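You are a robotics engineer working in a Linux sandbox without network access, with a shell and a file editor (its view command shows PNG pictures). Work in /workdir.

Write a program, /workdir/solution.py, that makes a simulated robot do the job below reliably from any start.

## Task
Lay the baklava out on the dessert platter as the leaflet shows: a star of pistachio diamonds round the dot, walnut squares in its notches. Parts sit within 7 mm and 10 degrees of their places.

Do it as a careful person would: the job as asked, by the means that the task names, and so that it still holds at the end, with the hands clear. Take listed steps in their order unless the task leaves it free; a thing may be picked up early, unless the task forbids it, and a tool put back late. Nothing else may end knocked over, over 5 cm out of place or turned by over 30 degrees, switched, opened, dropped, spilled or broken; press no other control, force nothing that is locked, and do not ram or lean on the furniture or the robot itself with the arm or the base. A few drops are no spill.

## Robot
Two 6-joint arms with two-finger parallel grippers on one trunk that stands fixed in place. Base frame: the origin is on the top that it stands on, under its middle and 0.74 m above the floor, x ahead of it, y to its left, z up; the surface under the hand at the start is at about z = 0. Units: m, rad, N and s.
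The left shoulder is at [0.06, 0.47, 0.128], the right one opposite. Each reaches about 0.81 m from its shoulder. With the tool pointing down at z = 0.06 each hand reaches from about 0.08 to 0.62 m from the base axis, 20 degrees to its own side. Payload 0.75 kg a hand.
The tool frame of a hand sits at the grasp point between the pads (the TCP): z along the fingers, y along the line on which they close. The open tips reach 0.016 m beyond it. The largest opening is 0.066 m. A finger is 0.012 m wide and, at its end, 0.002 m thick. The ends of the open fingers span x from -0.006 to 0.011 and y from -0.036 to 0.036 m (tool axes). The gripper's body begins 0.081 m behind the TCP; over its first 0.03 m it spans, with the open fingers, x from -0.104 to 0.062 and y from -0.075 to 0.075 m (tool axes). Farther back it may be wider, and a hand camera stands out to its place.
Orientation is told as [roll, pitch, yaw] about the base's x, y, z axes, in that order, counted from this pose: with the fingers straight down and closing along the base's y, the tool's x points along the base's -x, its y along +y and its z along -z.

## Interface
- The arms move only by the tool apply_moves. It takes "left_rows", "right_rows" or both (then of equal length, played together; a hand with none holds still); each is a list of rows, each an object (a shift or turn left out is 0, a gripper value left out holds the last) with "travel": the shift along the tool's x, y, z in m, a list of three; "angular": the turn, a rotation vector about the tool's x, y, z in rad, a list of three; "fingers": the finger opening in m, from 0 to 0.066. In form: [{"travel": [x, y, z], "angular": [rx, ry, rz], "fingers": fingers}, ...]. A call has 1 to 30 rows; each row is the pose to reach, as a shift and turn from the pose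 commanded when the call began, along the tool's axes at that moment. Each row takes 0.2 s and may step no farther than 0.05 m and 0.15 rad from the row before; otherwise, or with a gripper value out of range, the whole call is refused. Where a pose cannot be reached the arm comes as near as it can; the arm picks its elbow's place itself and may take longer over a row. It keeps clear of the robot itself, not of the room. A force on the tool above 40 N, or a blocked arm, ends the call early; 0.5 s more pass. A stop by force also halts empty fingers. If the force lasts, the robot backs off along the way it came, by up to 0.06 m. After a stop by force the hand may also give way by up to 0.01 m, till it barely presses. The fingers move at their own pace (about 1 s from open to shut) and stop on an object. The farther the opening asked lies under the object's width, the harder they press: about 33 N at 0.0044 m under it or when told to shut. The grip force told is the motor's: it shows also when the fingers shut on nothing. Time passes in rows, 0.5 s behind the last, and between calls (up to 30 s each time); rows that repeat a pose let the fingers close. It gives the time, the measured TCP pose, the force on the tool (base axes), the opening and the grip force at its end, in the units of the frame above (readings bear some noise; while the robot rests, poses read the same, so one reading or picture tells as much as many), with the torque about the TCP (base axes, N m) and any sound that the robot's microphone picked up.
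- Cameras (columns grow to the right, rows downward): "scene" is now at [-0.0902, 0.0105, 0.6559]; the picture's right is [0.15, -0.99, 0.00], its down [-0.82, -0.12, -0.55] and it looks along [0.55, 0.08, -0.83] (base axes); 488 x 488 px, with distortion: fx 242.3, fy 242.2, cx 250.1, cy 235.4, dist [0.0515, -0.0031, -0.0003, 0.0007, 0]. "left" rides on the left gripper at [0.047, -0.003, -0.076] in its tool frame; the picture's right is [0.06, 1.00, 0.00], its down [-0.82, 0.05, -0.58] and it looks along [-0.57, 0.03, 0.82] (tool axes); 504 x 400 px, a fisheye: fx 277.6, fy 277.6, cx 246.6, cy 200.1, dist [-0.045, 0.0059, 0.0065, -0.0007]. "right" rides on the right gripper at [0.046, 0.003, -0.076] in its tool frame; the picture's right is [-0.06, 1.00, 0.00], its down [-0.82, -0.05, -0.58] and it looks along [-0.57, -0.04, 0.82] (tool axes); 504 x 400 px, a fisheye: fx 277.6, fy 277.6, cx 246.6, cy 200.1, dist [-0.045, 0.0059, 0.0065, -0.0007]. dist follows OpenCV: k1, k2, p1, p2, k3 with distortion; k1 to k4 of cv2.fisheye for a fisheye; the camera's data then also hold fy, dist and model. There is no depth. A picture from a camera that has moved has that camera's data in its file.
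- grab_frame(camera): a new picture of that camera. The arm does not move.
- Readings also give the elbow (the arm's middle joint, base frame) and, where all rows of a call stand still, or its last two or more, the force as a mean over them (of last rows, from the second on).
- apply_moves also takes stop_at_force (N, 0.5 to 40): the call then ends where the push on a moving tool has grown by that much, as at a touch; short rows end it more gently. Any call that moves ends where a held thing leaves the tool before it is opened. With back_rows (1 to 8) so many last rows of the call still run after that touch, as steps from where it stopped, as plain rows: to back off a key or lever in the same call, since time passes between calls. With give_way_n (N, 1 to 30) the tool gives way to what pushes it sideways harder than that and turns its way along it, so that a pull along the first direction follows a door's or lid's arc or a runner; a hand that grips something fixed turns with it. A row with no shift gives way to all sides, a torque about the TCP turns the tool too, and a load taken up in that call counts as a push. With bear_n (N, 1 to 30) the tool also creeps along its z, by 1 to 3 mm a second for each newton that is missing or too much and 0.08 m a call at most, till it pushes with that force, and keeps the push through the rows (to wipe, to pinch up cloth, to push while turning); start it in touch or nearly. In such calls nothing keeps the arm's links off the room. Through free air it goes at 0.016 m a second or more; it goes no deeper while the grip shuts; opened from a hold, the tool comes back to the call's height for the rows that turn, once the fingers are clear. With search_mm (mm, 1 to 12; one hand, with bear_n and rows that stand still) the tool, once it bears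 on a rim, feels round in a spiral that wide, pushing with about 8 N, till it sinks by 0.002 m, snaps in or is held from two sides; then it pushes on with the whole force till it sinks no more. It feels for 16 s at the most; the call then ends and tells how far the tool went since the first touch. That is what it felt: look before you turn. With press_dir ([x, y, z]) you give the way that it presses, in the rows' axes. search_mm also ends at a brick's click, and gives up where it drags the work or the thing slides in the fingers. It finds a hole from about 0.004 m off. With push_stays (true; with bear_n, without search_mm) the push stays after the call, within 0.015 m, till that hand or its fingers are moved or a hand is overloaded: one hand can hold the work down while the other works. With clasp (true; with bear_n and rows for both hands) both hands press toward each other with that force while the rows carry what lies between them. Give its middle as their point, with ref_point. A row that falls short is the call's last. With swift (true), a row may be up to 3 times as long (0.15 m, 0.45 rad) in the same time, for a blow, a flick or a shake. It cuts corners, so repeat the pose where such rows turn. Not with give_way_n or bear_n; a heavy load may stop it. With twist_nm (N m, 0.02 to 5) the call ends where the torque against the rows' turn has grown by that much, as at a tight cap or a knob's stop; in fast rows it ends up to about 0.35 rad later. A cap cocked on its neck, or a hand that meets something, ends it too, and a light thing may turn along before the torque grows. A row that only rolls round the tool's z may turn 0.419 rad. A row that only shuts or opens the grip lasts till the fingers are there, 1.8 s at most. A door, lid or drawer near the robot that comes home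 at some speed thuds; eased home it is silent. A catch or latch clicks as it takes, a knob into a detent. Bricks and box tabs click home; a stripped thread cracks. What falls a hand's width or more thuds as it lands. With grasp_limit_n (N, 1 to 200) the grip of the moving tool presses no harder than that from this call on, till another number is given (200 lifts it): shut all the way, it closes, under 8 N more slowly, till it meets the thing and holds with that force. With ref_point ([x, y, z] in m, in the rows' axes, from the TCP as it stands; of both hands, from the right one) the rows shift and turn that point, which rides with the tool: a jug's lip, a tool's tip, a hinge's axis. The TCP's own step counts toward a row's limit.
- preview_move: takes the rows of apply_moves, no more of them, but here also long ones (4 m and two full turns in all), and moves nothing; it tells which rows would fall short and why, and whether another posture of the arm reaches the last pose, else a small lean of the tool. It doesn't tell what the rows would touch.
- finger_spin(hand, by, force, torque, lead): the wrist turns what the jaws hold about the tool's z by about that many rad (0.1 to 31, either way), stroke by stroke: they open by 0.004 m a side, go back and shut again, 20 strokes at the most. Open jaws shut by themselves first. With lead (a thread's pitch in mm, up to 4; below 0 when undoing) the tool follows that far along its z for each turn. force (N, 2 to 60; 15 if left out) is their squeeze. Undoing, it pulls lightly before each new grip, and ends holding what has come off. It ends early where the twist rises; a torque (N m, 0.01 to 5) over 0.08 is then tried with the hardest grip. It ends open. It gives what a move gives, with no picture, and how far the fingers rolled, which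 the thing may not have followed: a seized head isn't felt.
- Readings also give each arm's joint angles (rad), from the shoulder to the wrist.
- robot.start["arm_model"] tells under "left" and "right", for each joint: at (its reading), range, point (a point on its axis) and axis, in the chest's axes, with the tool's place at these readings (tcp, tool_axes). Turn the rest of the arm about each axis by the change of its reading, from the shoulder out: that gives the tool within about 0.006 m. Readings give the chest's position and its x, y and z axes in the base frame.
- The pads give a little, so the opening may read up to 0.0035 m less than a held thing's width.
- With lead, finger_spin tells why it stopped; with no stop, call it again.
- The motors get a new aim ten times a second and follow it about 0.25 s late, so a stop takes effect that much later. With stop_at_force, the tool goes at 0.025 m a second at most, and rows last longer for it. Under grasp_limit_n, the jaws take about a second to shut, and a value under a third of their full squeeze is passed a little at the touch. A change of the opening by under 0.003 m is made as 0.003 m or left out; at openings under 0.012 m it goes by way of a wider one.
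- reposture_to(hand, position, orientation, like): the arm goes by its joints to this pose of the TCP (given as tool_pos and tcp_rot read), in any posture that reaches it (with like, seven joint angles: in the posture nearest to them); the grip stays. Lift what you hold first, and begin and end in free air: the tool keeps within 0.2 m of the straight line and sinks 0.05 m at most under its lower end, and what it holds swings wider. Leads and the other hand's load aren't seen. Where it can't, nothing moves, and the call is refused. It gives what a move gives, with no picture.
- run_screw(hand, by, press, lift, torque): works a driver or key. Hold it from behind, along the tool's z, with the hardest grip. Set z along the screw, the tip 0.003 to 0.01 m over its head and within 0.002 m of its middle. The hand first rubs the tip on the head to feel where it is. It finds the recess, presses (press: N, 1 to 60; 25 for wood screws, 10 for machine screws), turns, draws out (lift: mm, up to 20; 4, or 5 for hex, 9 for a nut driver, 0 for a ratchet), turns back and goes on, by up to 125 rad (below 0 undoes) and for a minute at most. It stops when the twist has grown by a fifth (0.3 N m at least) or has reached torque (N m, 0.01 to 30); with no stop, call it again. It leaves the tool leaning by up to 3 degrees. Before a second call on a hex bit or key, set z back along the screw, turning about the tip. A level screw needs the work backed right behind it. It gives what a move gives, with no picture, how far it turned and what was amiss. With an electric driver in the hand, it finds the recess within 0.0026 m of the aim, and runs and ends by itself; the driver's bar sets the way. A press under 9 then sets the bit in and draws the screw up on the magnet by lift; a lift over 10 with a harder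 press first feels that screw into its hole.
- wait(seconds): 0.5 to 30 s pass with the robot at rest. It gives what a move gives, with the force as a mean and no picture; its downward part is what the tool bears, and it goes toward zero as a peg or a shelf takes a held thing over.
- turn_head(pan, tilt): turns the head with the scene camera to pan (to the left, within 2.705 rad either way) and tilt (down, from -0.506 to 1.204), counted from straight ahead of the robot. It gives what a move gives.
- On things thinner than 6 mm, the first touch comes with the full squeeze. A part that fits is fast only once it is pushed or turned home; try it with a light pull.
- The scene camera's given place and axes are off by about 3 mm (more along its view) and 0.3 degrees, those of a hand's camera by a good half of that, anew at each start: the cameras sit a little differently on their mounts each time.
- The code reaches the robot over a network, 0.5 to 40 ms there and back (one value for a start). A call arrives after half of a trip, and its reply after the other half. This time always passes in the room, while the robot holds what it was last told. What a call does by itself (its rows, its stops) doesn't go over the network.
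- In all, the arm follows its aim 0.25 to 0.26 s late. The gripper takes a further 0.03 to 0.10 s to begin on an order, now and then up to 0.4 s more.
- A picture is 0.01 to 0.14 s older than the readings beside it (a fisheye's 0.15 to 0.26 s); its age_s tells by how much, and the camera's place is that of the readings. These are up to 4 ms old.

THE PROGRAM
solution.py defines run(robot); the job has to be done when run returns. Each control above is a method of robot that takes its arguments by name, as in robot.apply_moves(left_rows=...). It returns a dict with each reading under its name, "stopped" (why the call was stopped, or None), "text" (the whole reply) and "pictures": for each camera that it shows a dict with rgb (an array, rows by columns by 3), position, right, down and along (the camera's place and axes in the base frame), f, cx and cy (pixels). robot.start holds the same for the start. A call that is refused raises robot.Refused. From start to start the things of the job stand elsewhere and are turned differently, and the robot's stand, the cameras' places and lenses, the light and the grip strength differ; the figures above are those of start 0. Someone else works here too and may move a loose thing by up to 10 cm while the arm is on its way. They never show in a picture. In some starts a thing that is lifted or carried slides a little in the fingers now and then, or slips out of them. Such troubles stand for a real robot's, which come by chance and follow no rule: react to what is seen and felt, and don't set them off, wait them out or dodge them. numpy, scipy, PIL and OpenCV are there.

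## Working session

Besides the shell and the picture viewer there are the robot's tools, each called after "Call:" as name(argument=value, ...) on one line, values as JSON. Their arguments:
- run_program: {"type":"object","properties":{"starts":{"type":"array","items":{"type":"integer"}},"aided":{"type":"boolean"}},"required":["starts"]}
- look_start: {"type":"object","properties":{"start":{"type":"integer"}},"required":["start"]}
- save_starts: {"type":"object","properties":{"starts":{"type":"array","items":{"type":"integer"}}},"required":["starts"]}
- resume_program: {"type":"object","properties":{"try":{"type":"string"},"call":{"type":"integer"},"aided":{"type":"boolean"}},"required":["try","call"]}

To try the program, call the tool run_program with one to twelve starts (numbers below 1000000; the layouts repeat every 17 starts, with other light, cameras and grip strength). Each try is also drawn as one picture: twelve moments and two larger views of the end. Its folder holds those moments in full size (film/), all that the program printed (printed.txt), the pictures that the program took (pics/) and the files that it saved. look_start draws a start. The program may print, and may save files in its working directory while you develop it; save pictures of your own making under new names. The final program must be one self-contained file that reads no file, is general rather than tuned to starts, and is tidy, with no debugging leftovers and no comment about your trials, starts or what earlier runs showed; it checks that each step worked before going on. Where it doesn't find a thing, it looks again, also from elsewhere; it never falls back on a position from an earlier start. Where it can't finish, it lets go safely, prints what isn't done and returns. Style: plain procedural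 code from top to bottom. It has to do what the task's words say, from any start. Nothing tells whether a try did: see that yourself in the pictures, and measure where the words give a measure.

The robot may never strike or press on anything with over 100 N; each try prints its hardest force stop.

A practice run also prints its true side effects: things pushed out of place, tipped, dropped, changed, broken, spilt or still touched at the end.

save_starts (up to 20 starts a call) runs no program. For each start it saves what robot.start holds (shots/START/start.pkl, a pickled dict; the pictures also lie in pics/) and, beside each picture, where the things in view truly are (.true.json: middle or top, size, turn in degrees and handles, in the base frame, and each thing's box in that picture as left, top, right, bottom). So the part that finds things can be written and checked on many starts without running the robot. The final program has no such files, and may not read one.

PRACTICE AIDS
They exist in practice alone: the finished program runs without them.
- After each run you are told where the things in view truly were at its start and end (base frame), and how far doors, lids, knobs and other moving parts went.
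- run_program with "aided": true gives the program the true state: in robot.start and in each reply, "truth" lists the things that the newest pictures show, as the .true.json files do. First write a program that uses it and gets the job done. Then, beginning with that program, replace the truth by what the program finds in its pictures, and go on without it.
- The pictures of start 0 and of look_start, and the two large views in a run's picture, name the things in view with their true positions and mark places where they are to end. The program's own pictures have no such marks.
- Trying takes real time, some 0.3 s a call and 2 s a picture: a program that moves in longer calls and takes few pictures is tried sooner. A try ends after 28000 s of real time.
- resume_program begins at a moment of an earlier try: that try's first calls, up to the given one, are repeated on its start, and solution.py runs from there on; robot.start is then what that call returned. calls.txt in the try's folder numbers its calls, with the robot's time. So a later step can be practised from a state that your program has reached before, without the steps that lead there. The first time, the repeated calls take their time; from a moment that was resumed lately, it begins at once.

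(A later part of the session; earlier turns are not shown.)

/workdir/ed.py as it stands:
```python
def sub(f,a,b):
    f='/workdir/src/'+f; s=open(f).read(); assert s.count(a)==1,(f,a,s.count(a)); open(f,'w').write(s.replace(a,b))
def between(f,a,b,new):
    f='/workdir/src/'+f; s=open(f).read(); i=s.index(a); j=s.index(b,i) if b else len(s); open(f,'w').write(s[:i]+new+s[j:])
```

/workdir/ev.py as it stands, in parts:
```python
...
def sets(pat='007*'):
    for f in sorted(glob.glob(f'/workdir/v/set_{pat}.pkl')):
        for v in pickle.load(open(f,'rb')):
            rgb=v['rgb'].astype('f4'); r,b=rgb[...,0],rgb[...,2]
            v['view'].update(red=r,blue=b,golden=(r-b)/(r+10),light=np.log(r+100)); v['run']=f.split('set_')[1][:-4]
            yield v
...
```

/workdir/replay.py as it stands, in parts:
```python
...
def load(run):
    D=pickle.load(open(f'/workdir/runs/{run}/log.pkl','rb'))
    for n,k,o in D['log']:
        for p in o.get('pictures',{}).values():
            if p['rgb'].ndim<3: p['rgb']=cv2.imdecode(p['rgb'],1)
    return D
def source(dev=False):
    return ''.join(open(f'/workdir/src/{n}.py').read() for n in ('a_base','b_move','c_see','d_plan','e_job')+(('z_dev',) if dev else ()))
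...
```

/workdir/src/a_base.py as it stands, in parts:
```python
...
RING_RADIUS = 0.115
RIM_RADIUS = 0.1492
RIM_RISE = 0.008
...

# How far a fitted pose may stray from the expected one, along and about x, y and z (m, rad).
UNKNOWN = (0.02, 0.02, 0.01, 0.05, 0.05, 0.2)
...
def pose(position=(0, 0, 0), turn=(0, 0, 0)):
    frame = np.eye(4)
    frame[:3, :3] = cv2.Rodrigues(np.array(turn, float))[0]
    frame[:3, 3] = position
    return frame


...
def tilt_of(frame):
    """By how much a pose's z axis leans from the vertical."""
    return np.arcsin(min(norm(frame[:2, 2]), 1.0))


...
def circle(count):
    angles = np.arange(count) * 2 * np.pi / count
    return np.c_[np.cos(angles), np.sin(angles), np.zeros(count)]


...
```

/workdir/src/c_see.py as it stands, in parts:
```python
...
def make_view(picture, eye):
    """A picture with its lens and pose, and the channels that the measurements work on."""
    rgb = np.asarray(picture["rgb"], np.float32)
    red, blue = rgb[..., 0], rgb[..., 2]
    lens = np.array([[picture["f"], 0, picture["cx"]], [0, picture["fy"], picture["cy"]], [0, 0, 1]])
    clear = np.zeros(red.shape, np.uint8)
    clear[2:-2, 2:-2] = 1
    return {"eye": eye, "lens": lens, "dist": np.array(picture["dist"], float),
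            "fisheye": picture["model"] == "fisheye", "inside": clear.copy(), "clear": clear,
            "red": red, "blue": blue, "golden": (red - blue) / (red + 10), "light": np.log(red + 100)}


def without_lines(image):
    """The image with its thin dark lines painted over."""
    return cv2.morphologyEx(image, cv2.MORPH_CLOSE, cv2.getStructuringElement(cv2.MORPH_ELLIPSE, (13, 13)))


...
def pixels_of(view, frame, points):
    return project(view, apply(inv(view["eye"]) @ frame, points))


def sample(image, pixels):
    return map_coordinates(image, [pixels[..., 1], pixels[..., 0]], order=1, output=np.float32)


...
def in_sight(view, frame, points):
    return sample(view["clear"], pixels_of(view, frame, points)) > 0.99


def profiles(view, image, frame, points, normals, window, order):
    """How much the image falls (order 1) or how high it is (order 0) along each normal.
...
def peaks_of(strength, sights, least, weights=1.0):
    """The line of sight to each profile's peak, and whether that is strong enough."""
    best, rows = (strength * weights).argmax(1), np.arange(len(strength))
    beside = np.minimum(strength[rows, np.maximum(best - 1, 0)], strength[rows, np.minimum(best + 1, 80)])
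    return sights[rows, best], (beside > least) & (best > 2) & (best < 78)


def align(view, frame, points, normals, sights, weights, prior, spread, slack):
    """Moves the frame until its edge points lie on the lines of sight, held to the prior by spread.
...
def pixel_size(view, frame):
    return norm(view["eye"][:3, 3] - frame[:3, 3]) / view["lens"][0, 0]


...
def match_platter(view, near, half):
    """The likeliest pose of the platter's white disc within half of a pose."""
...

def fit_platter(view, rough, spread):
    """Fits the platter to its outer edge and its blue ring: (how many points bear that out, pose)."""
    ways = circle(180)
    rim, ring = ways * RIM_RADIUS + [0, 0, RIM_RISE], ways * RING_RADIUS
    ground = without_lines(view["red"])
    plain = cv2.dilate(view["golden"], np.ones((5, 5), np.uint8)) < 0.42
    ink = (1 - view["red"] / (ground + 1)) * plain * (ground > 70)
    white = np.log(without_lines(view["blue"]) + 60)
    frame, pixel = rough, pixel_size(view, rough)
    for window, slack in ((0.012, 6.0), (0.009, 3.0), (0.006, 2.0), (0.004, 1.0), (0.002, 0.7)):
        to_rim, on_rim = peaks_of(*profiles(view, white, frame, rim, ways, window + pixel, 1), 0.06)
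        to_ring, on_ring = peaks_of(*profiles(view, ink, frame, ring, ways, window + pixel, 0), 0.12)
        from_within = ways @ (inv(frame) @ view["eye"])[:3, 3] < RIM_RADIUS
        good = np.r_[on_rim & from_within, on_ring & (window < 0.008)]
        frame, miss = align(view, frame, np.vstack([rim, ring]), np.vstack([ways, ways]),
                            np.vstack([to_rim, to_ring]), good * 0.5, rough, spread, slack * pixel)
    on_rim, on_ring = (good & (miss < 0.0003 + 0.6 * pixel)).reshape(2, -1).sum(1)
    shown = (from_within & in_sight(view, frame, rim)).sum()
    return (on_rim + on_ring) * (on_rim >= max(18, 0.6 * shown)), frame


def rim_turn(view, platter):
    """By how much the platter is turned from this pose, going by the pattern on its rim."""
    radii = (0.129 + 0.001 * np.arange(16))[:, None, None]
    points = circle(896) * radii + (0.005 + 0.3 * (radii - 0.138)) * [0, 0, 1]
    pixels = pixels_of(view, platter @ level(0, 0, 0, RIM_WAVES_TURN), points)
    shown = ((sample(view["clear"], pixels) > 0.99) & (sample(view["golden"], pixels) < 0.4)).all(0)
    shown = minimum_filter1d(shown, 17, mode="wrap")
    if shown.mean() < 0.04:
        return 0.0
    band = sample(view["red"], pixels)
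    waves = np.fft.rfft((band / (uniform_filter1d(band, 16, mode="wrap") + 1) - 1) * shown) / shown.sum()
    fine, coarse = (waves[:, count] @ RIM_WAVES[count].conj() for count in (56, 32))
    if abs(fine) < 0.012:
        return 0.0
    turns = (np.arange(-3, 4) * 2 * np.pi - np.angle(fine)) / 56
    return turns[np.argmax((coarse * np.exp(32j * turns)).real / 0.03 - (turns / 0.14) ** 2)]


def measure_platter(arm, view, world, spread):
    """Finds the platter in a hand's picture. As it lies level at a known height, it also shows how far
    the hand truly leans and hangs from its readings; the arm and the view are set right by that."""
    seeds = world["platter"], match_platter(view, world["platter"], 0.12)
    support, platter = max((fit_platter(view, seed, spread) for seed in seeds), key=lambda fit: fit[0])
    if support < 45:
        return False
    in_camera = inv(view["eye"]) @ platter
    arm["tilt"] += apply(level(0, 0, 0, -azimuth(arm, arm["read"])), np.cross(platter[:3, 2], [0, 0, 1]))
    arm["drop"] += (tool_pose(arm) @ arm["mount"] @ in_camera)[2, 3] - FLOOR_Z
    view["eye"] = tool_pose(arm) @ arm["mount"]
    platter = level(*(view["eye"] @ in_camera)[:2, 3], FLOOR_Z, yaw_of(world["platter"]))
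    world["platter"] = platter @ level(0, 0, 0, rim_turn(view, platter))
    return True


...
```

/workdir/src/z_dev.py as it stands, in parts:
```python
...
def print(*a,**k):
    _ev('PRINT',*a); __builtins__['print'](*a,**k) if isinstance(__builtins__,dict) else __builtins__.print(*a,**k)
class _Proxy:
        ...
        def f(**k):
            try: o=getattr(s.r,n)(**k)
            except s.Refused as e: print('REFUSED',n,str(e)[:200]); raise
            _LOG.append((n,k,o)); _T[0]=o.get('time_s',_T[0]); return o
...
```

```bash
cd /workdir && cat src/e_job.py
```

```text
# ---------------------------------------------------------------- looking round

def take_turn(robot, arms, arm):
    for other in arms:
        if other is not arm or drifted(arm) and not arm["load"]:
            park(robot, other)


def distance_to(arm, frame):
    return norm(frame[:2, 3] - arm["shoulder"][:2])


def nearest_arm(arms, frame):
    return min(arms, key=lambda arm: distance_to(arm, frame))


def face(robot, arms, arm, target, distance=0.29, swing=0.0):
    """Points the hand's camera at a target from this distance, as steeply as the arm reaches."""
    take_turn(robot, arms, arm)
    way = target[:2, 3] - arm["shoulder"][:2]
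    ahead = arm["mount"][:3, 3] + distance * np.array([-np.sin(0.3), 0, np.cos(0.3)])
    leans = np.radians(np.arange(0, 37, 4))[:, None]
    for lean in np.vstack([leans * axis for axis in ((0, -1, 0), (1, 0, 0), (-1, 0, 0))]):
        goal = (level(*target[:3, 3], np.arctan2(way[1], way[0])) @ pose(turn=lean)
                @ level(0, 0, 0, swing) @ TOOL_DOWN @ pose(-ahead))
        if in_reach(arm, goal, 0.015):
            return travel(robot, arm, goal, opening=None if arm["load"] else FULL_OPENING)
    return False


def scene_view(robot, arms):
    take_turn(robot, arms, None)
    picture = robot.grab_frame(camera="scene")["pictures"]["scene"]
    return make_view(picture, camera_pose(picture))


def spot_platter(robot, arms, world):
    table = level(0.35, 0, 0, yaw_of(world["platter"]))
    world["platter"] = match_platter(scene_view(robot, arms), table, 0.3)


def calibrate(robot, arms, arm, world):
    """Learns the camera's place on the hand and the hand's true lean, over the white platter."""
    for swing in (0.0, 0.0, 0.6, -0.6):
        if face(robot, arms, arm, world["platter"], 0.22, swing):
            picture = robot.grab_frame(camera=arm["name"])["pictures"][arm["name"]]
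            if calibrate_mount(arm, picture) and measure_platter(arm, hand_view(arm, picture), world, UNKNOWN):
                return True
        spot_platter(robot, arms, world)
    return False


def view_platter(robot, arms, arm, world, swing):
    """A measured picture of the whole platter, or None. An empty hand leaves a far platter to the other."""
    for turn in (swing, swing, swing + 0.4, swing - 0.4):
        aimed = world["platter"]
        if distance_to(arm, aimed) > 0.59 and not arm["load"]:
            arm = nearest_arm(arms, aimed)
        if face(robot, arms, arm, aimed, swing=turn):
            view = look(robot, arm)
            if holds(arm):
                cover_piece(view, held_piece(arm))
            if measure_platter(arm, view, world, UNKNOWN):
                if apart(aimed, world["platter"]) < 0.025:
                    return view
                continue
        spot_platter(robot, arms, world)
    return None


def examine(robot, arms, near, kinds, known):
    """A piece near this pose, other than the known ones, however it leans. Two close views must agree on it."""
    target = level(*near[:2, 3], TRAY_TOPS + 0.003)
    arm, earlier = nearest_arm(arms, target), []
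    for count, swing in enumerate((0.0, 0.8, -0.8, 1.6, -1.6)):
        if count >= 3 and not earlier:
            break
        if face(robot, arms, arm, target, 0.19, swing):
            fits = [fit for fit in find_askew(look(robot, arm), target, kinds)
                    if not any(coincide(fit, piece) for piece in known)]
            if fits and any(coincide(fits[0], fit) for fit in earlier):
                return fits[0]
            earlier += fits
    return None


def survey(robot, arms, arm, world):
    """Notes what lies on the platter. Looks from further sides while glare or a finger may hide something,
    and from close by at pastry that fits no level piece; what such pastry may cover is kept in mind."""
    found, hidden = [], world["laid"]
    for swing in (0.0, 0.8, -0.8):
        view = view_platter(robot, arms, arm, world, swing)
        if view is None:
            return False
        hidden = [piece for piece in hidden
                  if not in_sight(view, in_base(world, piece)["pose"], 0.8 * corners(piece["kind"])).all()]
        found += [piece for piece in pieces_on_platter(view, world) if body_room(piece, found) > -0.003]
        hidden = [piece for piece in hidden if body_room(piece, found) > -0.003]
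        blobs = pastry_blobs(view, world, found + hidden)
        if not blobs and all(near_any(piece, found) for piece in world["laid"]):
            break
    world["unclear"] = 0
    for blob in blobs:
        known = [in_base(world, piece) for piece in found + world["laid"] if lies_flat(piece)]
        piece = examine(robot, arms, world["platter"] @ blob, HALF_DIAGONALS, known)
        if piece:
            found = [*without(found, on_platter(world, piece)), on_platter(world, piece)]
        else:
            world["unclear"] += 1
    if blobs:
        standing = [piece for piece in found if piece["pose"][2, 3] < PIECE_HEIGHT + 0.015]
        hidden = [piece for piece in world["laid"] if lies_flat(piece) and body_room(piece, standing) > -0.006]
    world["laid"] = found + hidden
    return True


def off_platter(world, pieces):
    return [piece for piece in pieces if apart(piece["pose"], world["platter"]) > 0.14]


def scene_leads(robot, arms, kind):
    """Where the scene camera shows something like a piece; what looks most like this kind comes first."""
    leads = []
    for lead in match_pieces(scene_view(robot, arms), level(0.3, 0, TRAY_TOPS), 0.64, HALF_DIAGONALS, 0.002):
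        way = lead["pose"][:2, 3] - nearest_arm(arms, lead["pose"])["shoulder"][:2]
        if way[0] > -0.02 and 0.12 < norm(way) < 0.66 and not near_any(lead, leads):
            leads.append(lead)
    return sorted(leads, key=lambda lead: -lead["score"] * (2 if lead["kind"] == kind else 1))


def find_supply(robot, arms, world, kind):
    """A piece of this kind that lies off the platter, and its neighbours.

    Looks first where such pieces were last seen, then wherever the scene camera shows something like
    one. A piece counts only when two views agree on it, which rules out the leaflet's drawings."""
    for from_scene in (False, True):
        leads = off_platter(world, scene_leads(robot, arms, kind) if from_scene else world["supply"][kind])
        for _ in range(14 if from_scene else 3):
            if not leads:
                break
            target = level(*leads[0]["pose"][:2, 3], TRAY_TOPS)
            arm = nearest_arm(arms, target)
            seen = []
            if face(robot, arms, arm, target):
                seen = find_pieces(look(robot, arm), target, 0.17, NEARLY_LEVEL)
            wanted = [piece for piece in off_platter(world, seen) if piece["kind"] == kind]
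            wanted.sort(key=lambda piece: apart(piece["pose"], world["platter"]))
            for piece in wanted:
                if any(apart(piece["pose"], lead["pose"]) < 0.025 for lead in leads):
                    world["supply"][kind] = [other for other in wanted if other is not piece] + [
                        lead for lead in leads if not from_scene and not near_any(lead, seen)]
                    return piece, [other for other in seen if other is not piece]
            leads = wanted + [lead for lead in leads[1:] if not near_any(lead, seen)]
    return None, []


def find_fallen(robot, arms, world, kind):
    """A piece of this kind off the platter that doesn't lie level, as after a fall onto a rim."""
    for lead in off_platter(world, scene_leads(robot, arms, kind))[:4]:
        piece = examine(robot, arms, lead["pose"], [kind], [in_base(world, piece) for piece in world["laid"]])
        if piece:
            return piece
    return None


def near_any(piece, others):
    return any(apart(piece["pose"], other["pose"]) < 0.03 for other in others)


# ---------------------------------------------------------------- handling

def holds(arm):
    """Whether the fingers still stand as far apart as the load is wide."""
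    if arm["load"] and abs(arm["opening"] - width_of(arm["load"]["kind"])) > 0.004:
        arm["load"] = None
    return arm["load"] is not None


def held_piece(arm):
    return {"kind": arm["load"]["kind"], "pose": tool_pose(arm) @ inv(arm["load"]["grasp"])}


def let_go(robot, arm, play):
    """Opens each finger by this much and draws them straight up."""
    set_fingers(robot, arm, min(arm["opening"] + 0.0007 + 2 * play, FULL_OPENING))
    arm["load"] = None
    rise(robot, arm, CARRY_HEIGHT)


def pick(robot, arm, piece, grasp, around, least):
    """Takes a piece by two opposite faces and lifts it. Gives where it stood, or None if it wasn't gripped.

    At the first look from above, at least this share of its edges must be where they are expected."""
    kind = piece["kind"]
    play = np.clip(finger_room(piece, grasp, around) - 0.001, LEAST_PLAY, 0.007)
    path, within = [raised(piece["pose"] @ grasp, CARRY_HEIGHT)], 0.006
    for _ in range(6):
        if not settle(robot, arm, *path, within=within, opening=width_of(kind) + 2 * play):
            break
        piece, least = follow(look(robot, arm), piece, NEARLY_LEVEL, least), 0.5
        if piece is None:
            break
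        goal = piece["pose"] @ grasp
        aside, above = apart(goal, tool_pose(arm)), tool_pose(arm)[2, 3] - goal[2, 3]
        if above < 0.005 and aside < 0.004:
            if max(aside, abs(above)) > 0.0013 and not settle(robot, arm, goal):
                break
            arm["load"] = {"kind": kind, "grasp": grasp}
            if not (set_fingers(robot, arm, 0.0) and holds(arm)):
                let_go(robot, arm, play)
                return None
            rise(robot, arm, CARRY_HEIGHT)
            return piece["pose"]
        if above < 0.008 and aside > play:
            path = [raised(tool_pose(arm), 0.025), raised(goal, 0.025)]
        elif above > 0.02 and (play < 0.005 or aside > 0.015):
            path, within = [raised(goal, 0.025), raised(goal, 0.014)], 0.0012
        else:
            path, within = [raised(goal, min(above, 0.02)), goal], 0.003
    rise(robot, arm, CARRY_HEIGHT)
    return None


def check_load(robot, arm, world):
    """Measures in one picture how the piece sits in the hand, and tells whether the platter showed too."""
    view = look(robot, arm)
    held = follow(view, held_piece(arm), IN_HAND, 0.4)
    if held:
        arm["load"]["grasp"] = inv(held["pose"]) @ tool_pose(arm)
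    cover_piece(view, held_piece(arm))
    return measure_platter(arm, view, world, NEARLY_LEVEL)


def tool_for(arm, world, landing, height):
    """The tool's pose that holds the piece this high over its landing."""
    return world["platter"] @ raised(landing["pose"], height) @ arm["load"]["grasp"]


def left_to_go(arm, world, landing):
    """How far aside of its landing and how high over it the held piece is."""
    offset = (on_platter(world, held_piece(arm))["pose"] - landing["pose"])[:3, 3]
    return norm(offset[:2]), offset[2]


def choose_landing(arm, world, place, to_wait):
    """How the held piece will stand at its place or, if that is blocked or out of reach, at a free spot."""
    grasp, others = arm["load"]["grasp"], world["laid"]
    landing = best_landing(arm, world, eased(place, others), grasp, 0.0)[1]
    if landing and not to_wait and has_room(place, others):
        return landing
    return cheapest(best_landing(arm, world, eased(waiting, others), grasp, 0.003)
                    for waiting in free_spots(place["kind"], others, place))[1]


def hover(robot, arms, arm, world, place, to_wait):
    """Carries the piece over its landing and makes sure that the platter is still there. Gives the landing."""
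    landing = choose_landing(arm, world, place, to_wait)
    for _ in range(5):
        if landing is None:
            break
        expected = world["platter"]
        settle(robot, arm, *way_round(arm, world, landing, tool_for(arm, world, landing, CARRY_HEIGHT)), within=0.005)
        if not holds(arm):
            break
        stayed = check_load(robot, arm, world) and apart(expected, world["platter"]) < 0.022
        if not (stayed or view_platter(robot, arms, arm, world, 0.0) and holds(arm)):
            break
        landing = choose_landing(arm, world, place, to_wait)
        if stayed and landing and left_to_go(arm, world, landing)[0] < 0.008:
            if norm(turn_of(inv(tool_pose(arm)) @ tool_for(arm, world, landing, 0))) < 0.15:
                return landing
    return None


def move_and_check(robot, arm, world, *path, touching=False):
    """Moves the held piece and measures it anew. Tells whether the move went through with the piece."""
    went = travel(robot, arm, *path, touching=touching)
    return went and holds(arm) and check_load(robot, arm, world)


def slip_in(robot, arm, world, landing):
    """Lines the piece up over its neighbours and lowers it a little way between them."""
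    if not settle(robot, arm, tool_for(arm, world, landing, PIECE_HEIGHT + 0.008), within=0.002):
        return False
    for _ in range(2):
        if not (holds(arm) and move_and_check(robot, arm, world, tool_for(arm, world, landing, LINE_UP_HEIGHT))):
            return False
        if left_to_go(arm, world, landing)[1] < PIECE_HEIGHT - 0.001:
            return True
    return False


def lower_to_floor(robot, arm, world, landing):
    """Sets the piece straight down, and again if it comes to stand aside. Tells whether it stands there."""
    path = []
    for attempt in range(3):
        if not move_and_check(robot, arm, world, *path, tool_for(arm, world, landing, -0.001), touching=True):
            return False
        above = left_to_go(arm, world, landing)[1]
        if above > 0.002 and not move_and_check(robot, arm, world, raised(tool_pose(arm), -above), touching=True):
            return False
        aside, above = left_to_go(arm, world, landing)
        if aside < 0.0016 + 0.0006 * attempt and above < 0.003 + 0.001 * attempt:
            return True
        path = [raised(tool_pose(arm), 0.01), tool_for(arm, world, landing, 0.01)]
    return False


def lower_to_tops(robot, arm, world, landing):
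    """Lowers the piece till the fingertips are just over its neighbours' tops. Tells whether it hangs there."""
    for attempt in range(5):
        if not move_and_check(robot, arm, world, tool_for(arm, world, landing, release_height(arm))):
            return False
        aside, above = left_to_go(arm, world, landing)
        if aside < 0.0013 + 0.0003 * attempt and -0.001 < above - release_height(arm) < 0.0015 + 0.0005 * attempt:
            return True
    return False


def release_height(arm):
    return TIP_CLEARANCE - apply(arm["load"]["grasp"], TIP_CORNERS)[:, 2].min()


def lift_load(robot, arm):
    """Takes the held piece back up to the height at which it is carried."""
    lacking = FLOOR_Z + PIECE_HEIGHT + CARRY_HEIGHT - held_piece(arm)["pose"][2, 3]
    if lacking > 0.003:
        rise(robot, arm, lacking)


def put_down(robot, arms, arm, world, place):
    """Sets the held piece down at its place or, failing that, at a free spot of the platter, and tells if it did.

    The fingers swing out as they open, so they stay out of gaps in which they would strike a neighbour."""
    for to_wait in (False, False, True):
        landing = hover(robot, arms, arm, world, place, to_wait)
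        if landing and slip_in(robot, arm, world, landing):
            landing = drawn_in(landing)
            room = finger_room(landing, arm["load"]["grasp"], world["laid"]) - FINGER_SWING
            if (lower_to_floor if room > LEAST_PLAY else lower_to_tops)(robot, arm, world, landing):
                let_go(robot, arm, np.clip(room, LEAST_PLAY, 0.004))
                world["laid"].append(landing)
                return True
        if holds(arm):
            lift_load(robot, arm)
        if not holds(arm):
            break
    return False


def put_back(robot, arm, origin):
    """Sets the held piece down where it was taken."""
    goal = origin @ arm["load"]["grasp"]
    lift_load(robot, arm)
    if settle(robot, arm, raised(goal, CARRY_HEIGHT), raised(goal, LINE_UP_HEIGHT)):
        travel(robot, arm, goal, touching=True)
    let_go(robot, arm, LEAST_PLAY)


# ---------------------------------------------------------------- the job

def next_move(robot, arms, world):
    """The piece to move next (None if none is found), its neighbours and its place."""
    move = move_on_platter(world)
    if move:
        piece, place = move
        return in_base(world, piece), [in_base(world, other) for other in without(world["laid"], piece)], place
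    kind = due_places(world)[0]["kind"]
    piece, around = find_supply(robot, arms, world, kind)
    piece = piece or find_fallen(robot, arms, world, kind)
    if piece:
        world["source"] = piece["pose"]
    return piece, around, next(place for place in due_places(world) if has_room(place, world["laid"]))


def move_piece(robot, arms, world, piece, around, place):
    """Takes a piece to its place, or to where the other hand can, and tells if it did.
    A piece that can't be gripped as it was thought to lie is examined from close by."""
    others = without(world["laid"], on_platter(world, piece))
    for least in (0.9, 0.5):
        plan = plan_move(arms, world, piece, around, place, others)
        if plan:
            arm, grasp, landing = plan
            world["arm"] = arm
            take_turn(robot, arms, arm)
            origin = pick(robot, arm, piece, grasp, around, least)
            if origin is not None:
                world["laid"] = others
                done = holds(arm) and put_down(robot, arms, arm, world, landing)
                if holds(arm):
                    put_back(robot, arm, origin)
                return done
        piece = least > 0.5 and examine(robot, arms, piece["pose"], [piece["kind"]], around)
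        if not piece:
            break
    return False


def lay_out(robot, arms, world):
    """Moves piece after piece, looking the platter over each time. Gives why it stopped short, or None."""
    failures = 0
    for _ in range(MOST_MOVES):
        if not survey(robot, arms, world["arm"], world):
            return "the platter can't be found"
        if not open_places(world["laid"]):
            return "some pastry on the platter can't be made out" if world["unclear"] else None
        piece, around, place = next_move(robot, arms, world)
        failures = 0 if piece and move_piece(robot, arms, world, piece, around, place) else failures + 1
        if failures == MOST_FAILURES:
            return f"the next {place['kind']} piece can't be {'moved' if piece else 'found'}"
    return "the pieces don't stay in their places"


def run(robot):
    arms = [make_arm(robot, name) for name in ("left", "right")]
    world = {"platter": level(0, 0, 0), "source": level(0, 0, 0), "arm": arms[0], "laid": [], "unclear": 0,
             "supply": {kind: [] for kind in HALF_DIAGONALS}}
    for arm in arms:
        set_aim(robot, arm, park_pose(arm))
    spot_platter(robot, arms, world)
    if all(calibrate(robot, arms, arm, world) for arm in arms[::-1]):
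        trouble = lay_out(robot, arms, world)
    else:
        trouble = "a hand's camera doesn't make out the platter and the fingers"
    take_turn(robot, arms, None)
    if trouble is None:
        print("Done: all 16 pieces lie in their places.")
        return
    print(f"Not done: {trouble}.")
    for kind in HALF_DIAGONALS:
        lacking = sum(place["kind"] == kind for place in open_places(world["laid"]))
        print(f"{lacking} of the 8 {kind} pieces are not in their places.")
```

```bash
cd /workdir && cat src/z_dev.py build.sh ed.py ev.py e9.py e10.py rp3.py; ls; ls v | head -50
```

```text
# ================= dev only =================
import pickle as _pk, time as _tm, traceback as _tb
_LOG=[]; _EV=[]; _T=[0.0]
def _ev(*a):
    s=' '.join(str(x) for x in a); _EV.append((len(_LOG),s))
def print(*a,**k):
    _ev('PRINT',*a); __builtins__['print'](*a,**k) if isinstance(__builtins__,dict) else __builtins__.print(*a,**k)
class _Proxy:
    def __init__(s,r):
        s.r=r; s.start=dict(r.start); s.Refused=r.Refused
        if not {'left','right'}<=set(s.start.get('pictures',{})):
            s.start.update(r.wait(seconds=0.5)); s.start['pictures']={h:r.grab_frame(camera=h)['pictures'][h] for h in ('left','right')}
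    def __getattr__(s,n):
        def f(**k):
            try: o=getattr(s.r,n)(**k)
            except s.Refused as e: print('REFUSED',n,str(e)[:200]); raise
            _LOG.append((n,k,o)); _T[0]=o.get('time_s',_T[0]); return o
        return f
def _mm(T): return np.round(T[:3,3]*1000,1).tolist()
def _wrap(name,fmt):
    g=globals(); f=g[name]
    def w(*a,**k):
        o=f(*a,**k)
        try:
            t=fmt(o,*a,**k)
            if t: _ev(name,t)
        except Exception as e: _ev(name,'fmt error',repr(e))
        return o
    g[name]=w
def _deg(v): return np.round(np.degrees(v),1).tolist()
def _f_travel(o,robot,arm,*goals,**k):
    m=tool_pose(arm)
    return f"{arm['name']} {o} goal {_mm(goals[-1])} err {np.round((m-goals[-1])[:3,3]*1000,1).tolist()} rot {_deg(turn_of(m@inv(goals[-1])))} w {arm['opening']} t {_T[0]}"
_wrap('travel',_f_travel)
_wrap('recover',lambda o,r,arm:arm['name'])
_wrap('set_fingers',lambda o,r,arm,op:f"{op:.4f} -> {arm['opening']} at {_mm(tool_pose(arm))}")
_wrap('calibrate_mount',lambda o,arm,p:f"{arm['name']} {o} {_mm(arm['mount'])}")
_wrap('measure_platter',lambda o,arm,v,w,s:f"{arm['name']} {o} {_mm(w['platter'])} yaw {np.degrees(yaw_of(w['platter'])):.1f} tilt {_deg(arm['tilt'][:2])} drop {arm['drop']*1000:.1f}")
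_wrap('follow',lambda o,v,p,s,l:'None' if o is None else f"s {o['support']:.2f} {_mm(o['pose'])} moved {np.round((o['pose']-p['pose'])[:3,3]*1000,1).tolist()} rot {_deg(turn_of(o['pose']@inv(p['pose'])))} n {_deg(o['pose'][:2,2])}")
def _laid(w):
    out=[]
    for p in w['laid']:
        d,t=min((off_place(p,pl) for pl in places() if pl['kind']==p['kind']))
        out.append(f"{p['kind'][0]}{np.degrees(np.arctan2(p['pose'][1,3],p['pose'][0,3]))%360:.0f}:{d*1000:.1f}/{np.degrees(t):.0f}")
    return f"n={len(out)} unclear {w['unclear']} yaw {np.degrees(yaw_of(w['platter'])):.1f} "+' '.join(sorted(out))
_W={}
def _f_survey(o,r,arms,arm,w):
    _W['w']=w; _W['arms']=arms; return f"{o} {_laid(w)}"
_wrap('survey',_f_survey)
_wrap('find_supply',lambda o,r,a,w,k:f"{k} {None if o[0] is None else _mm(o[0]['pose'])} around {len(o[1])}")
_wrap('plan_move',lambda o,arms,w,p,ar,pl,ot:'None' if o is None else f"{o[0]['name']} lean {np.degrees(np.arcsin(o[1][2,0])):.0f} place {_mm(pl['pose'])} {'direct' if o[2] is pl else 'via '+str(_mm(o[2]['pose']))}")
_wrap('examine',lambda o,r,a,n,k,kn:f"at {_mm(n)[:2]} "+('None' if o is None else f"{o['kind']} s {o['support']:.2f} {_mm(o['pose'])} tilt {np.degrees(tilt_of(o['pose'])):.0f}"))
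_wrap('find_askew',lambda o,*a:str([(f['kind'][0],round(float(f['support']),2),np.round(_mm(f['pose'])).astype(int).tolist(),round(np.degrees(tilt_of(f['pose'])))) for f in o[:3]]))
_wrap('pastry_blobs',lambda o,*a:str([_mm(b)[:2] for b in o]) if o else None)
_wrap('pick',lambda o,*a:str(o is not None))
_wrap('put_back',lambda o,*a:'!')
_wrap('hover',lambda o,r,arms,arm,w,pl,tw:'None' if o is None else f"shift {np.round((o['pose']-pl['pose'])[:2,3]*1000,1).tolist()} body {body_room(o,w['laid'])*1000:.1f} finger {min(99,finger_room(o,arm['load']['grasp'],w['laid'])*1000):.0f} depth {-apply(arm['load']['grasp'],(PAD_X,0,TIP_Z))[2]*1000:.1f}")
_wrap('left_to_go',lambda o,*a:f"{o[0]*1000:.1f} {o[1]*1000:.1f}")
for _n in ('slip_in','lower_to_floor','lower_to_tops'): _wrap(_n,lambda o,*a:str(o))
_wrap('let_go',lambda o,*a:'.')
_run=run
def run(robot):
    t0=_tm.process_time()
    robot=_Proxy(robot)
    try: _run(robot)
    except Exception: print(_tb.format_exc())
    for n,k,o in _LOG:
        for p in o.get('pictures',{}).values(): p['rgb']=cv2.imencode('.png',p['rgb'])[1] if not globals().get('_REPLAY') else p['rgb']
    if not globals().get('_REPLAY'): _pk.dump(dict(start=robot.start,log=_LOG),open('log.pkl','wb'))
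    open(globals().get('_REPLAY') or 'events.txt','w').write('\n'.join(f'{i} {s}' for i,s in _EV)+'\n')
    print('calls',len(_LOG),'pics',sum(n=='grab_frame' for n,_,_ in _LOG),'sim',_T[0],'cpu',round(_tm.process_time()-t0),'stops',[(i+1,o['stopped'][:40]) for i,(_,_,o) in enumerate(_LOG) if o.get('stopped')])
    if _W: print(_laid(_W['w']))
#!/bin/bash
cd /workdir/src
if [ "$1" = final ]; then cat a_base.py b_move.py c_see.py d_plan.py e_job.py > ../solution.py; else cat a_base.py b_move.py c_see.py d_plan.py e_job.py z_dev.py > ../solution.py; fi
python3 -m py_compile ../solution.py && wc -l ../solution.py
def sub(f,a,b):
    f='/workdir/src/'+f; s=open(f).read(); assert s.count(a)==1,(f,a,s.count(a)); open(f,'w').write(s.replace(a,b))
def between(f,a,b,new):
    f='/workdir/src/'+f; s=open(f).read(); i=s.index(a); j=s.index(b,i) if b else len(s); open(f,'w').write(s[:i]+new+s[j:])
from replay import *
import glob
def sets(pat='007*'):
    for f in sorted(glob.glob(f'/workdir/v/set_{pat}.pkl')):
        for v in pickle.load(open(f,'rb')):
            rgb=v['rgb'].astype('f4'); r,b=rgb[...,0],rgb[...,2]
            v['view'].update(red=r,blue=b,golden=(r-b)/(r+10),light=np.log(r+100)); v['run']=f.split('set_')[1][:-4]
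            yield v
def true_pieces(v,g):
    """true pieces in the (estimated) platter's frame convention"""
    T=[t for t in v['truth'] if t['name']=='dessert platter']
    if not T: return None
    y=np.radians(T[0]['yaw']); y=g['yaw_of'](v['platter'])+g['wrap'](y-g['yaw_of'](v['platter']),np.pi/4)
    P=g['level'](*T[0]['centre'][:2],0.008,y); out=[]
    for t in v['truth']:
        if 'baklava' in t['name']:
            k=t['name'].split()[0]
            out.append(dict(kind=k,tilt=t['tilt'],foot=t['foot_top_z'][0],pose=np.linalg.inv(P)@g['level'](*t['centre'][:2],t['foot_top_z'][0]+g['PIECE_HEIGHT'],np.radians(t['yaw']+(45 if k=='walnut' else 0)))))
    return out
from ev import *
src=source().replace("    return (on_rim + on_ring) * (on_rim >=","    DBG[:]=[int(on_rim),int(shown),int(on_ring),int(in_sight(view, frame, ring).sum())]\n    return (on_rim + on_ring) * (on_rim >=")
DBG=[]; exec(src)
for v in sets('mp023*'):
    if not v['ok']:
        s,P=fit_platter(v['view'],v['prior'],v['spread']); print(v['run'][-7:],v['i'],v['held'],DBG,np.round((P-v['prior'])[:3,3]*1000,1),end=' | ')
from ev import *
src=source().replace("    return (on_rim + on_ring) * (on_rim >=","    DBG[:]=[good, miss < 0.0003 + 0.6 * pixel, np.vstack([rim,ring]), ink]\n    return (on_rim + on_ring) * (on_rim >=")
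DBG=[]; exec(src)
want={a.split(':')[0]:[int(c) for c in a.split(':')[1].split(',')] for a in sys.argv[1:]}; ims=[]
for v in sets('mp023*'):
    if v['i'] in want.get(v['run'].split('start')[1],[]):
        s,P=fit_platter(v['view'],v['prior'],v['spread']); im=cv2.resize(v['rgb'][...,::-1].copy(),None,fx=1.5,fy=1.5)
        for g,m,p in zip(DBG[0],DBG[1],pixels_of(v['view'],P,DBG[2])):
            cv2.circle(im,tuple(np.round(p*1.5+0.25).astype(int).tolist()),2,(0,200,0) if g and m else (0,200,255) if g else (0,0,255),-1)
        ims.append(cv2.putText(im,f"{v['run'][-7:]} {v['i']}",(5,590),0,0.6,(0,255,0),2))
cv2.imwrite('v/a.png',np.vstack([np.hstack(ims[i:i+2]) for i in range(0,len(ims),2)]))
"""rp3.py RUN [lastcall]: replays and stores the inputs of every measure_platter"""
from replay import *
import copy
run=sys.argv[1]; last=int(sys.argv[2]) if len(sys.argv)>2 else 10**6
g={'_REPLAY':'/workdir/v/events.txt'}; exec(compile(source(True),'solution.py','exec'),g)
D=load(run); D['log']=D['log'][:last]; rb=Fake(D); out=[]; f=g['measure_platter']
def mp(arm,view,world,spread):
    rec=dict(i=rb.i,rgb=D['log'][rb.i-1][2]['pictures'][arm['name']]['rgb'],view={k:copy.deepcopy(v) for k,v in view.items() if k not in('red','blue','golden','light')},prior=world['platter'].copy(),spread=spread,held=bool(arm['load']),truth=D['log'][rb.i-1][2].get('truth'))
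    rec['ok']=f(arm,view,world,spread); rec['after']=world['platter'].copy(); out.append(rec); return rec['ok']
g['measure_platter']=mp
g['run'](rb)
pickle.dump(out,open(f'v/set_mp{run}.pkl','wb')); print(run,len(out),sum(not r['ok'] for r in out))
Q.pkl
__pycache__
build.sh
ck.py
d1.py
d2.py
d3.py
d4.py
d5.py
d6.py
d7.py
d8.py
d9.py
dist.py
dr.py
e1.py
e10.py
e11.py
e2.py
e3.py
e4.py
e5.py
e6.py
e7.py
e8.py
e9.py
ed.py
edit1.py
edit2.py
ev.py
geo.py
kin.py
leaf.py
lib0.py
m1.py
m10.py
m11.py
m12.py
m2.py
m3.py
m4.py
m5.py
m6.py
m7.py
m8.py
m9.py
mkset.py
mv.py
p1.py
p2.py
p3.py
p4.py
p5.py
p6.py
p7.py
pics
probe.sh
replay.py
ringfit.py
rp2.py
rp3.py
runs
shots
show.py
sm.py
solution.py
src
src_007
src_008
src_014
start0
t1.py
t2.py
t3.py
t4.py
t5.py
t6.py
tr.py
v
views.py
x1.py
x2.py
x3.py
x4.py
V15.pkl
a.png
events.txt
events_014_start0.txt
events_014_start1.txt
events_014_start16.txt
events_014_start3.txt
events_014_start5.txt
events_014_start8.txt
h0.png
h1.png
h2.png
leaf1.png
leaf2.png
moves_014_start0.pkl
moves_014_start1.pkl
moves_014_start16.pkl
moves_014_start3.pkl
moves_014_start5.pkl
moves_014_start8.pkl
o1.txt
o2.txt
sc0.png
sc1.png
sc2.png
set_007_start11.pkl
set_007_start15.pkl
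set_007_start2.pkl
set_007_start5.pkl
set_008_start0.pkl
set_008_start1.pkl
set_008_start16.pkl
set_008_start5.pkl
set_014_start5.pkl
set_017_start1.pkl
set_018_start1.pkl
set_mp023_start11.pkl
set_mp023_start14.pkl
set_mp023_start2.pkl
```

```bash
cd /workdir && cp -r src src_023 && cat replay.py && python3 - <<'E'
from ed import *
sub('c_see.py','''    clear = np.zeros(red.shape, np.uint8)
    clear[2:-2, 2:-2] = 1
    return {"eye": eye, "lens": lens, "dist": np.array(picture["dist"], float),
            "fisheye": picture["model"] == "fisheye", "inside": clear.copy(), "clear": clear,
''','''    fisheye = picture["model"] == "fisheye"
    rows, columns = np.indices(red.shape)
    off_axis = np.hypot((columns - picture["cx"]) / picture["f"], (rows - picture["cy"]) / picture["fy"])
    clear = np.zeros(red.shape, np.uint8)
    clear[2:-2, 2:-2] = off_axis[2:-2, 2:-2] < (FISHEYE_CIRCLE if fisheye else np.inf)
    return {"eye": eye, "lens": lens, "dist": np.array(picture["dist"], float),
            "fisheye": fisheye, "inside": clear.copy(), "clear": clear,
''')
sub('a_base.py','''# How far a fitted pose may stray''','''# The radius of the circle that a hand's camera lights, in focal lengths.
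FISHEYE_CIRCLE = 1.06

# How far a fitted pose may stray''')
between('c_see.py','def fit_platter(','def rim_turn(','''def fit_platter(view, rough, spread, reach):
    """Fits the platter to its outer edge and its blue ring, seeking them within this reach.

    Gives how many points bear that out, and the pose. Before the white leaflet the edge may not show."""
    ways = circle(180)
    rim, ring = ways * RIM_RADIUS + [0, 0, RIM_RISE], ways * RING_RADIUS
    ground = without_lines(view["red"])
    plain = cv2.dilate(view["golden"], np.ones((5, 5), np.uint8)) < 0.42
    ink = (1 - view["red"] / (ground + 1)) * plain * (ground > 70)
    white = np.log(without_lines(view["blue"]) + 60)
    frame, pixel = rough, pixel_size(view, rough)
    for window, slack in ((0.012, 6.0), (0.009, 3.0), (0.006, 2.0), (0.004, 1.0), (0.002, 0.7)):
        if window > reach:
            continue
        to_rim, on_rim = peaks_of(*profiles(view, white, frame, rim, ways, window + pixel, 1), 0.06)
        to_ring, on_ring = peaks_of(*profiles(view, ink, frame, ring, ways, window + pixel, 0), 0.12)
        from_within = ways @ (inv(frame) @ view["eye"])[:3, 3] < RIM_RADIUS
        good = np.r_[on_rim & from_within, on_ring & (window < 0.008)]
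        frame, miss = align(view, frame, np.vstack([rim, ring]), np.vstack([ways, ways]),
                            np.vstack([to_rim, to_ring]), good * 0.5, rough, spread, slack * pixel)
    on_rim, on_ring = (good & (miss < 0.0003 + 0.6 * pixel)).reshape(2, -1).sum(1)
    rim_shown = (from_within & in_sight(view, frame, rim)).sum()
    ring_shown = (sample(plain * view["clear"], pixels_of(view, frame, ring)) > 0.99).sum()
    sound = on_rim >= max(18, 0.6 * rim_shown) or on_rim >= 12 and on_ring >= max(25, 0.6 * ring_shown)
    return (on_rim + on_ring) * sound, frame


''')
sub('c_see.py','''    seeds = world["platter"], match_platter(view, world["platter"], 0.12)
    support, platter = max((fit_platter(view, seed, spread) for seed in seeds), key=lambda fit: fit[0])
''','''    seeds = (world["platter"], 0.006), (world["platter"], 0.012), (match_platter(view, world["platter"], 0.12), 0.012)
    support, platter = max((fit_platter(view, seed, spread, reach) for seed, reach in seeds), key=lambda fit: fit[0])
''')
E
cat > e12.py <<'E'
from ev import *
src=source().replace("    return (on_rim + on_ring) * sound","    DBG[:]=[int(on_rim),int(rim_shown),int(on_ring),int(ring_shown)]\n    return (on_rim + on_ring) * sound")
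DBG=[]; exec(src)
import collections
n=collections.Counter(); D=[]
for v in sets('mp023*'):
    V=v['view']; L=V['lens']; r,c=np.indices(V['clear'].shape); m=np.hypot((c-L[0,2])/L[0,0],(r-L[1,2])/L[1,1])<1.06
    V['clear']=V['clear']*m.astype('u1')
    if v['ok'] and v['i']%5: continue
    res=[]
    for seed,reach in ((v['prior'],0.006),(v['prior'],0.012),(match_platter(V,v['prior'],0.12),0.012)):
        s,P=fit_platter(V,seed,v['spread'],reach); res.append((s,P,list(DBG)))
    k=int(np.argmax([r[0] for r in res])); s,P,d=res[k]
    n[(v['run'][-7:],v['ok'],bool(s>=45))]+=1
    if not v['ok'] or s<45:
        if s<45 or n[(v['run'][-7:],v['ok'],True)]<8: print(v['run'][-7:],v['i'],v['ok'],v['held'],k,[r[2] for r in res] if s<45 else d,np.round((P-v['prior'])[:3,3]*1000,1),round(np.degrees(tilt_of(P)),2))
    else:
        D.append([k,norm((res[0][1]-res[1][1])[:3,3])*1000 if res[0][0]>=45 and res[1][0]>=45 else -1])
print(n); D=np.array(D); print(np.bincount(D[:,0].astype(int)),np.percentile(D[:,1],[10,50,90,99,100]))
E
time python3 e12.py
```

```text
"""replay.py RUN : runs the present source against the logged replies (as long as the calls are of the same kind)."""
import pickle,sys,cv2,numpy as np
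def load(run):
    D=pickle.load(open(f'/workdir/runs/{run}/log.pkl','rb'))
    for n,k,o in D['log']:
        for p in o.get('pictures',{}).values():
            if p['rgb'].ndim<3: p['rgb']=cv2.imdecode(p['rgb'],1)
    return D
def source(dev=False):
    return ''.join(open(f'/workdir/src/{n}.py').read() for n in ('a_base','b_move','c_see','d_plan','e_job')+(('z_dev',) if dev else ()))
class Fake:
    class Refused(Exception): pass
    def __init__(s,D): s.start=D['start']; s.log=D['log']; s.i=0
    def __getattr__(s,n):
        def f(**k):
            m,_,o=s.log[s.i]; s.i+=1
            if m!=n: raise RuntimeError(f'call {s.i}: wanted {n}, log has {m}')
            return o
        return f
if __name__=='__main__':
    g={'_REPLAY':'/workdir/v/events.txt'}; exec(compile(source(True),'solution.py','exec'),g); g['run'](Fake(load(sys.argv[1])))
start11 169 False True 0 [30, 31, 74, 76] [ 0.5 -0.2  0.2] 0.3
start11 220 False True 0 [26, 44, 62, 73] [-0.1 -0.1  0.1] 0.01
start11 541 False True 0 [31, 54, 42, 52] [-0.2  0.1  0.4] 0.14
start11 547 False True 0 [35, 54, 39, 53] [-0.6  0.3 -0.1] 0.06
start11 572 False True 0 [32, 55, 40, 53] [-0.4  0.2  0.8] 0.21
start11 580 False True 0 [32, 55, 40, 51] [0.1 0.4 1.5] 0.19
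start11 607 False True 0 [30, 53, 45, 51] [-0.8  0.6  1.1] 0.49
start14 274 False True 0 [33, 56, 93, 91] [-0.6  0.1 -0.5] 0.04
start14 282 False True 0 [27, 54, 76, 76] [-0.9  0.2 -1.1] 0.22
start14 310 False True 0 [29, 55, 78, 76] [ 0.1 -0.2  1.1] 0.1
start14 318 False True 0 [31, 56, 78, 78] [-0.1  0.  -0.1] 0.02
start14 343 False True 0 [32, 55, 82, 88] [-0.2  0.1 -0.7] 0.09
start14 351 False True 0 [30, 55, 78, 77] [-0.1  0.2 -0.1] 0.02
start14 378 False True 0 [28, 54, 79, 78] [0.2 0.3 0.2] 0.09
_start2 114 False True 0 [23, 42, 72, 75] [ 0.1 -0.2  0.1] 0.03
_start2 122 False True 0 [20, 38, 72, 73] [-0.   0.5  0.5] 0.06
_start2 149 False True 0 [17, 32, 69, 72] [-0.1  0.2 -0. ] 0.01
_start2 157 False True 0 [16, 30, 70, 72] [ 0.   0.2 -0.2] 0.13
_start2 188 False True 0 [15, 33, 71, 72] [-0.2 -0.  -0.2] 0.03
_start2 196 False True 0 [14, 30, 68, 72] [0.3 0.4 0.2] 0.06
_start2 229 False True 0 [18, 35, 70, 72] [-0.3 -0.2  0.6] 0.09
Counter({('start11', True, True): 29, ('start14', True, True): 23, ('_start2', True, True): 23, ('start14', False, True): 12, ('start11', False, True): 11, ('_start2', False, True): 7})
[72  2  1] [0.00327342 0.00977422 0.02324793 0.07813089 0.16355078]
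real	0m22.919s
user	0m19.729s
sys	0m0.936s
```

```bash
cd /workdir && cat > e13.py <<'E'
from ev import *
src=source().replace("    return (on_rim + on_ring) * sound","    DBG[:]=[int(on_rim),int(rim_shown),int(on_ring),int(ring_shown)]\n    return (on_rim + on_ring) * sound")
DBG=[]; exec(src)
import collections
rng=np.random.default_rng(1)
n=collections.Counter()
for v in sets('mp023*'):
    V=v['view']; L=V['lens']; r,c=np.indices(V['clear'].shape); m=np.hypot((c-L[0,2])/L[0,0],(r-L[1,2])/L[1,1])<1.06
    V['clear']=V['clear']*m.astype('u1')
    if v['ok'] and v['i']%4: continue
    s0,P0=max((fit_platter(V,v['prior'],v['spread'],r) for r in (0.006,0.012)),key=lambda f:f[0])
    if s0<45: continue
    for d in (0.008,0.014,0.025,0.06):
        a=rng.uniform(0,6.28); pr=pose((d*np.cos(a),d*np.sin(a),0))@v['prior']
        res=[]
        for seed,reach in ((pr,0.006),(pr,0.012),(match_platter(V,pr,0.12),0.012)):
            s,P=fit_platter(V,seed,v['spread'],reach); res.append((s,P,list(DBG)))
        s,P,dd=max(res,key=lambda r:r[0]); e=norm((P-P0)[:3,3])
        k='none' if s<45 else 'ok' if e<0.002 else 'WRONG'
        n[(d,k)]+=1
        if k=='WRONG': print(v['run'][-7:],v['i'],v['held'],d,dd,s0,np.round((P-P0)[:3,3]*1000,1),[r[0] for r in res])
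print(sorted(n.items()))
E
time python3 e13.py
```

```text
[((0.008, 'ok'), 109), ((0.014, 'ok'), 109), ((0.025, 'ok'), 109), ((0.06, 'ok'), 109)]
real	1m37.894s
user	1m27.266s
sys	0m0.974s
```

```bash
cd /workdir && cat e11.py; cat t6.py; ls shots | tr '\n' ' '; grep -n -B6 -A3 recover runs/023_start4/events.txt | cut -c1-190 | head -40
```

```text
from views import *
import json
exec(source())
L=load('023_start4')['log']; print([l for l in L[15][2]['text'].split('\n') if 'reach' in l])
im=np.full((700,900,3),255,np.uint8); px=lambda p:(int(450-p[1]*700),int(420-p[0]*700))
cv2.circle(im,px((0,0)),105,(0,0,0),1); real=[];false=[]
for s in range(17):
    S=pickle.load(open(f'shots/{s}/start.pkl','rb')); T=json.load(open(f'shots/{s}/pics/000_scene.true.json'))['things']
    p=S['pictures']['scene']; v=make_view(p,camera_pose(p)); c=np.array(T[0]['centre'][:2])
    R=np.array([t['centre'][:2] for t in T[1:]])
    for r in R: cv2.circle(im,px(r-c),3,(0,160,0),-1)
    for l in match_pieces(v,level(0.3,0,TRAY_TOPS),0.64,HALF_DIAGONALS,0.002):
        q=l['pose'][:2,3]
        if norm(R-q,axis=1).min()<0.03: real.append(l['score'])
        elif q[0]>0.04 and min(norm(q-[0.06,y]) for y in(.47,-.47))<0.66:
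            cv2.circle(im,px(q-c),2 if l['score']<0.2 else 4,(0,0,255),1); false.append(l['score'])
cv2.imwrite('v/a.png',im); print(np.percentile(real,[5,25,50,75]),np.percentile(false,[50,75,95,100]))
# the card's corners in layout 4
S=pickle.load(open('shots/4/start.pkl','rb')); p=S['pictures']['scene']; E=camera_pose(p); v=make_view(p,E)
def ray(u,w):
    x=cv2.undistortPoints(np.array([[[u,w]]],float),v['lens'],v['dist'])[0,0]; return E[:3,:3]@np.r_[x,1]
o=E[:3,3]; B=[o-ray(*a)*o[2]/ray(*a)[2] for a in((200,192),(302,182))]; W=norm(B[0]-B[1]); a,b=ray(183,104),ray(305,94)
a/=-a[2]; b/=-b[2]; t=W/norm(a-b); print(np.round(B,3),W,np.round(o+t*a,3),np.round(o+t*b,3))
from views import *
import json,time
exec(source())
np.set_printoptions(precision=2,suppress=True,linewidth=220)
# dry plan over all layouts
for s in range(int(sys.argv[1]),17,2):
    rb=Fake(dict(start=pickle.load(open(f'shots/{s}/start.pkl','rb')),log=[])); T=json.load(open(f'shots/{s}/pics/000_scene.true.json'))['things']
    arms=[make_arm(rb,h) for h in ('left','right')]
    w={'platter':level(*T[0]['centre'][:2],FLOOR_Z,wrap(np.radians(T[0]['yaw']),np.pi/4)),'laid':[],'source':level(0,0,0)}
    S={k:[{'kind':k,'pose':level(*t['centre'][:2],TRAY_TOPS,np.radians(t['yaw']+(45 if k=='walnut' else 0)))} for t in T if k in t['name']] for k in HALF_DIAGONALS}
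    for k in S: S[k].sort(key=lambda p:apart(p['pose'],w['platter']))
    S['walnut'].append(S['walnut'][-1]); out=[]; t0=time.time(); worst=0; B=[]; F=[]
    globals()['find_supply']=lambda r,a,w,k:(S[k].pop(0),[])
    while open_places(w['laid']) and len(out)<30:
        piece,around,place=next_move(None,arms,w); w['laid']=without(w['laid'],on_platter(w,piece)); plan=plan_move(arms,w,piece,around,place,w['laid'])
        if plan is None: out.append('NONE'); break
        arm,grasp,landing=plan; arm['load']=dict(kind=piece['kind'],grasp=grasp); l=choose_landing(arm,w,landing,False); B.append(body_room(l,w['laid'])); F.append(finger_room(l,grasp,w['laid'])); w['laid'].append(l)
        worst=max(worst,apart(l['pose'],landing['pose']))
        out.append(f"{arm['name'][0]}{np.degrees(np.arcsin(grasp[2,0])):.0f}{'' if landing is place else '>'}"+(f"({F[-1]*1000:.1f})" if F[-1]<0.002 else ''))
    print(s,' '.join(out),'worst',round(worst*1000,1),'body',round(min(B)*1000,1),'finger',round(min(F)*1000,1),round(time.time()-t0,1))
0 1 10 11 12 13 14 15 16 2 3 4 5 6 7 8 9 9-10 measure_platter left True [339.2, -98.8, 8.0] yaw 1.1 tilt [-0.8, -0.6] drop -0.2
10-11 travel left True goal [320.0, 470.0, 220.0] err [0.5, -0.1, -1.1] rot [0.2, 0.3, -0.2] w 0.066 t 23.2
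11-12 travel right True goal [318.4, -131.4, 209.0] err [0.7, -0.8, 0.6] rot [-0.0, -0.1, -0.2] w 0.066 t 27.0
12-13 measure_platter right True [331.9, -100.8, 8.0] yaw -1.7 tilt [-4.6, 0.3] drop 2.8
13-13 survey True n=0 unclear 0 yaw -1.7 
14-14 travel right True goal [320.0, -470.0, 220.0] err [-1.7, -0.7, -2.0] rot [-0.0, 0.8, -0.0] w 0.066 t 32.0
15:18 recover left
16-18 travel left False goal [76.8, 379.4, 187.3] err [-1.2, -0.0, 46.9] rot [-0.4, 0.5, -0.2] w 0.066 t 42.1
17-19 travel left True goal [128.3, 189.3, 223.4] err [0.6, 0.9, -1.2] rot [0.3, -0.1, 0.1] w 0.066 t 46.1
18-20 find_supply pistachio [243.9, 158.5, 28.9] around 4
```

```bash
cd /workdir && cat > x5.py <<'E'
from replay import *
import json
exec(source())
np.set_printoptions(precision=3,suppress=True,linewidth=200)
D=load('023_start4'); L=D['log']
print(np.array(D['start']['arm_model']['left']['range']).T)
for i in (14,15,16,17):
    n,k,o=L[i]; print(i,n,len(k.get('left_rows',[])),o['stopped'],o['left_joint angles'],o['left_tool_pos'],o['left_ft_force'])
print(L[15][2]['text'][:600])
for s in range(17):
    T=json.load(open(f'shots/{s}/pics/000_scene.true.json'))['things']; c=np.array(T[0]['centre'][:2]); R=np.array([t['centre'][:2] for t in T[1:]])
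    d=np.minimum(norm(R-[0.06,0.47],axis=1),norm(R-[0.06,-0.47],axis=1)); r=R-c; k=r[:,0].argmax()
    print(s,c,'near',d.min().round(3),'far',d.max().round(3),'maxdx',r[k],'min|dy|',abs(r[:,1]).min().round(3))
E
python3 x5.py
```

```text
[[-3.054 -1.815  0.     0.035 -3.054 -1.833 -3.054]
 [ 3.054  1.222  0.     3.107  3.054  2.199  3.054]]Traceback (most recent call last):
  File "/workdir/x5.py", line 8, in <module>
    n,k,o=L[i]; print(i,n,len(k.get('left_rows',[])),o['stopped'],o['left_joint angles'],o['left_tool_pos'],o['left_ft_force'])
                                                                  ~^^^^^^^^^^^^^^^^^^^^^
KeyError: 'left_joint angles'
```

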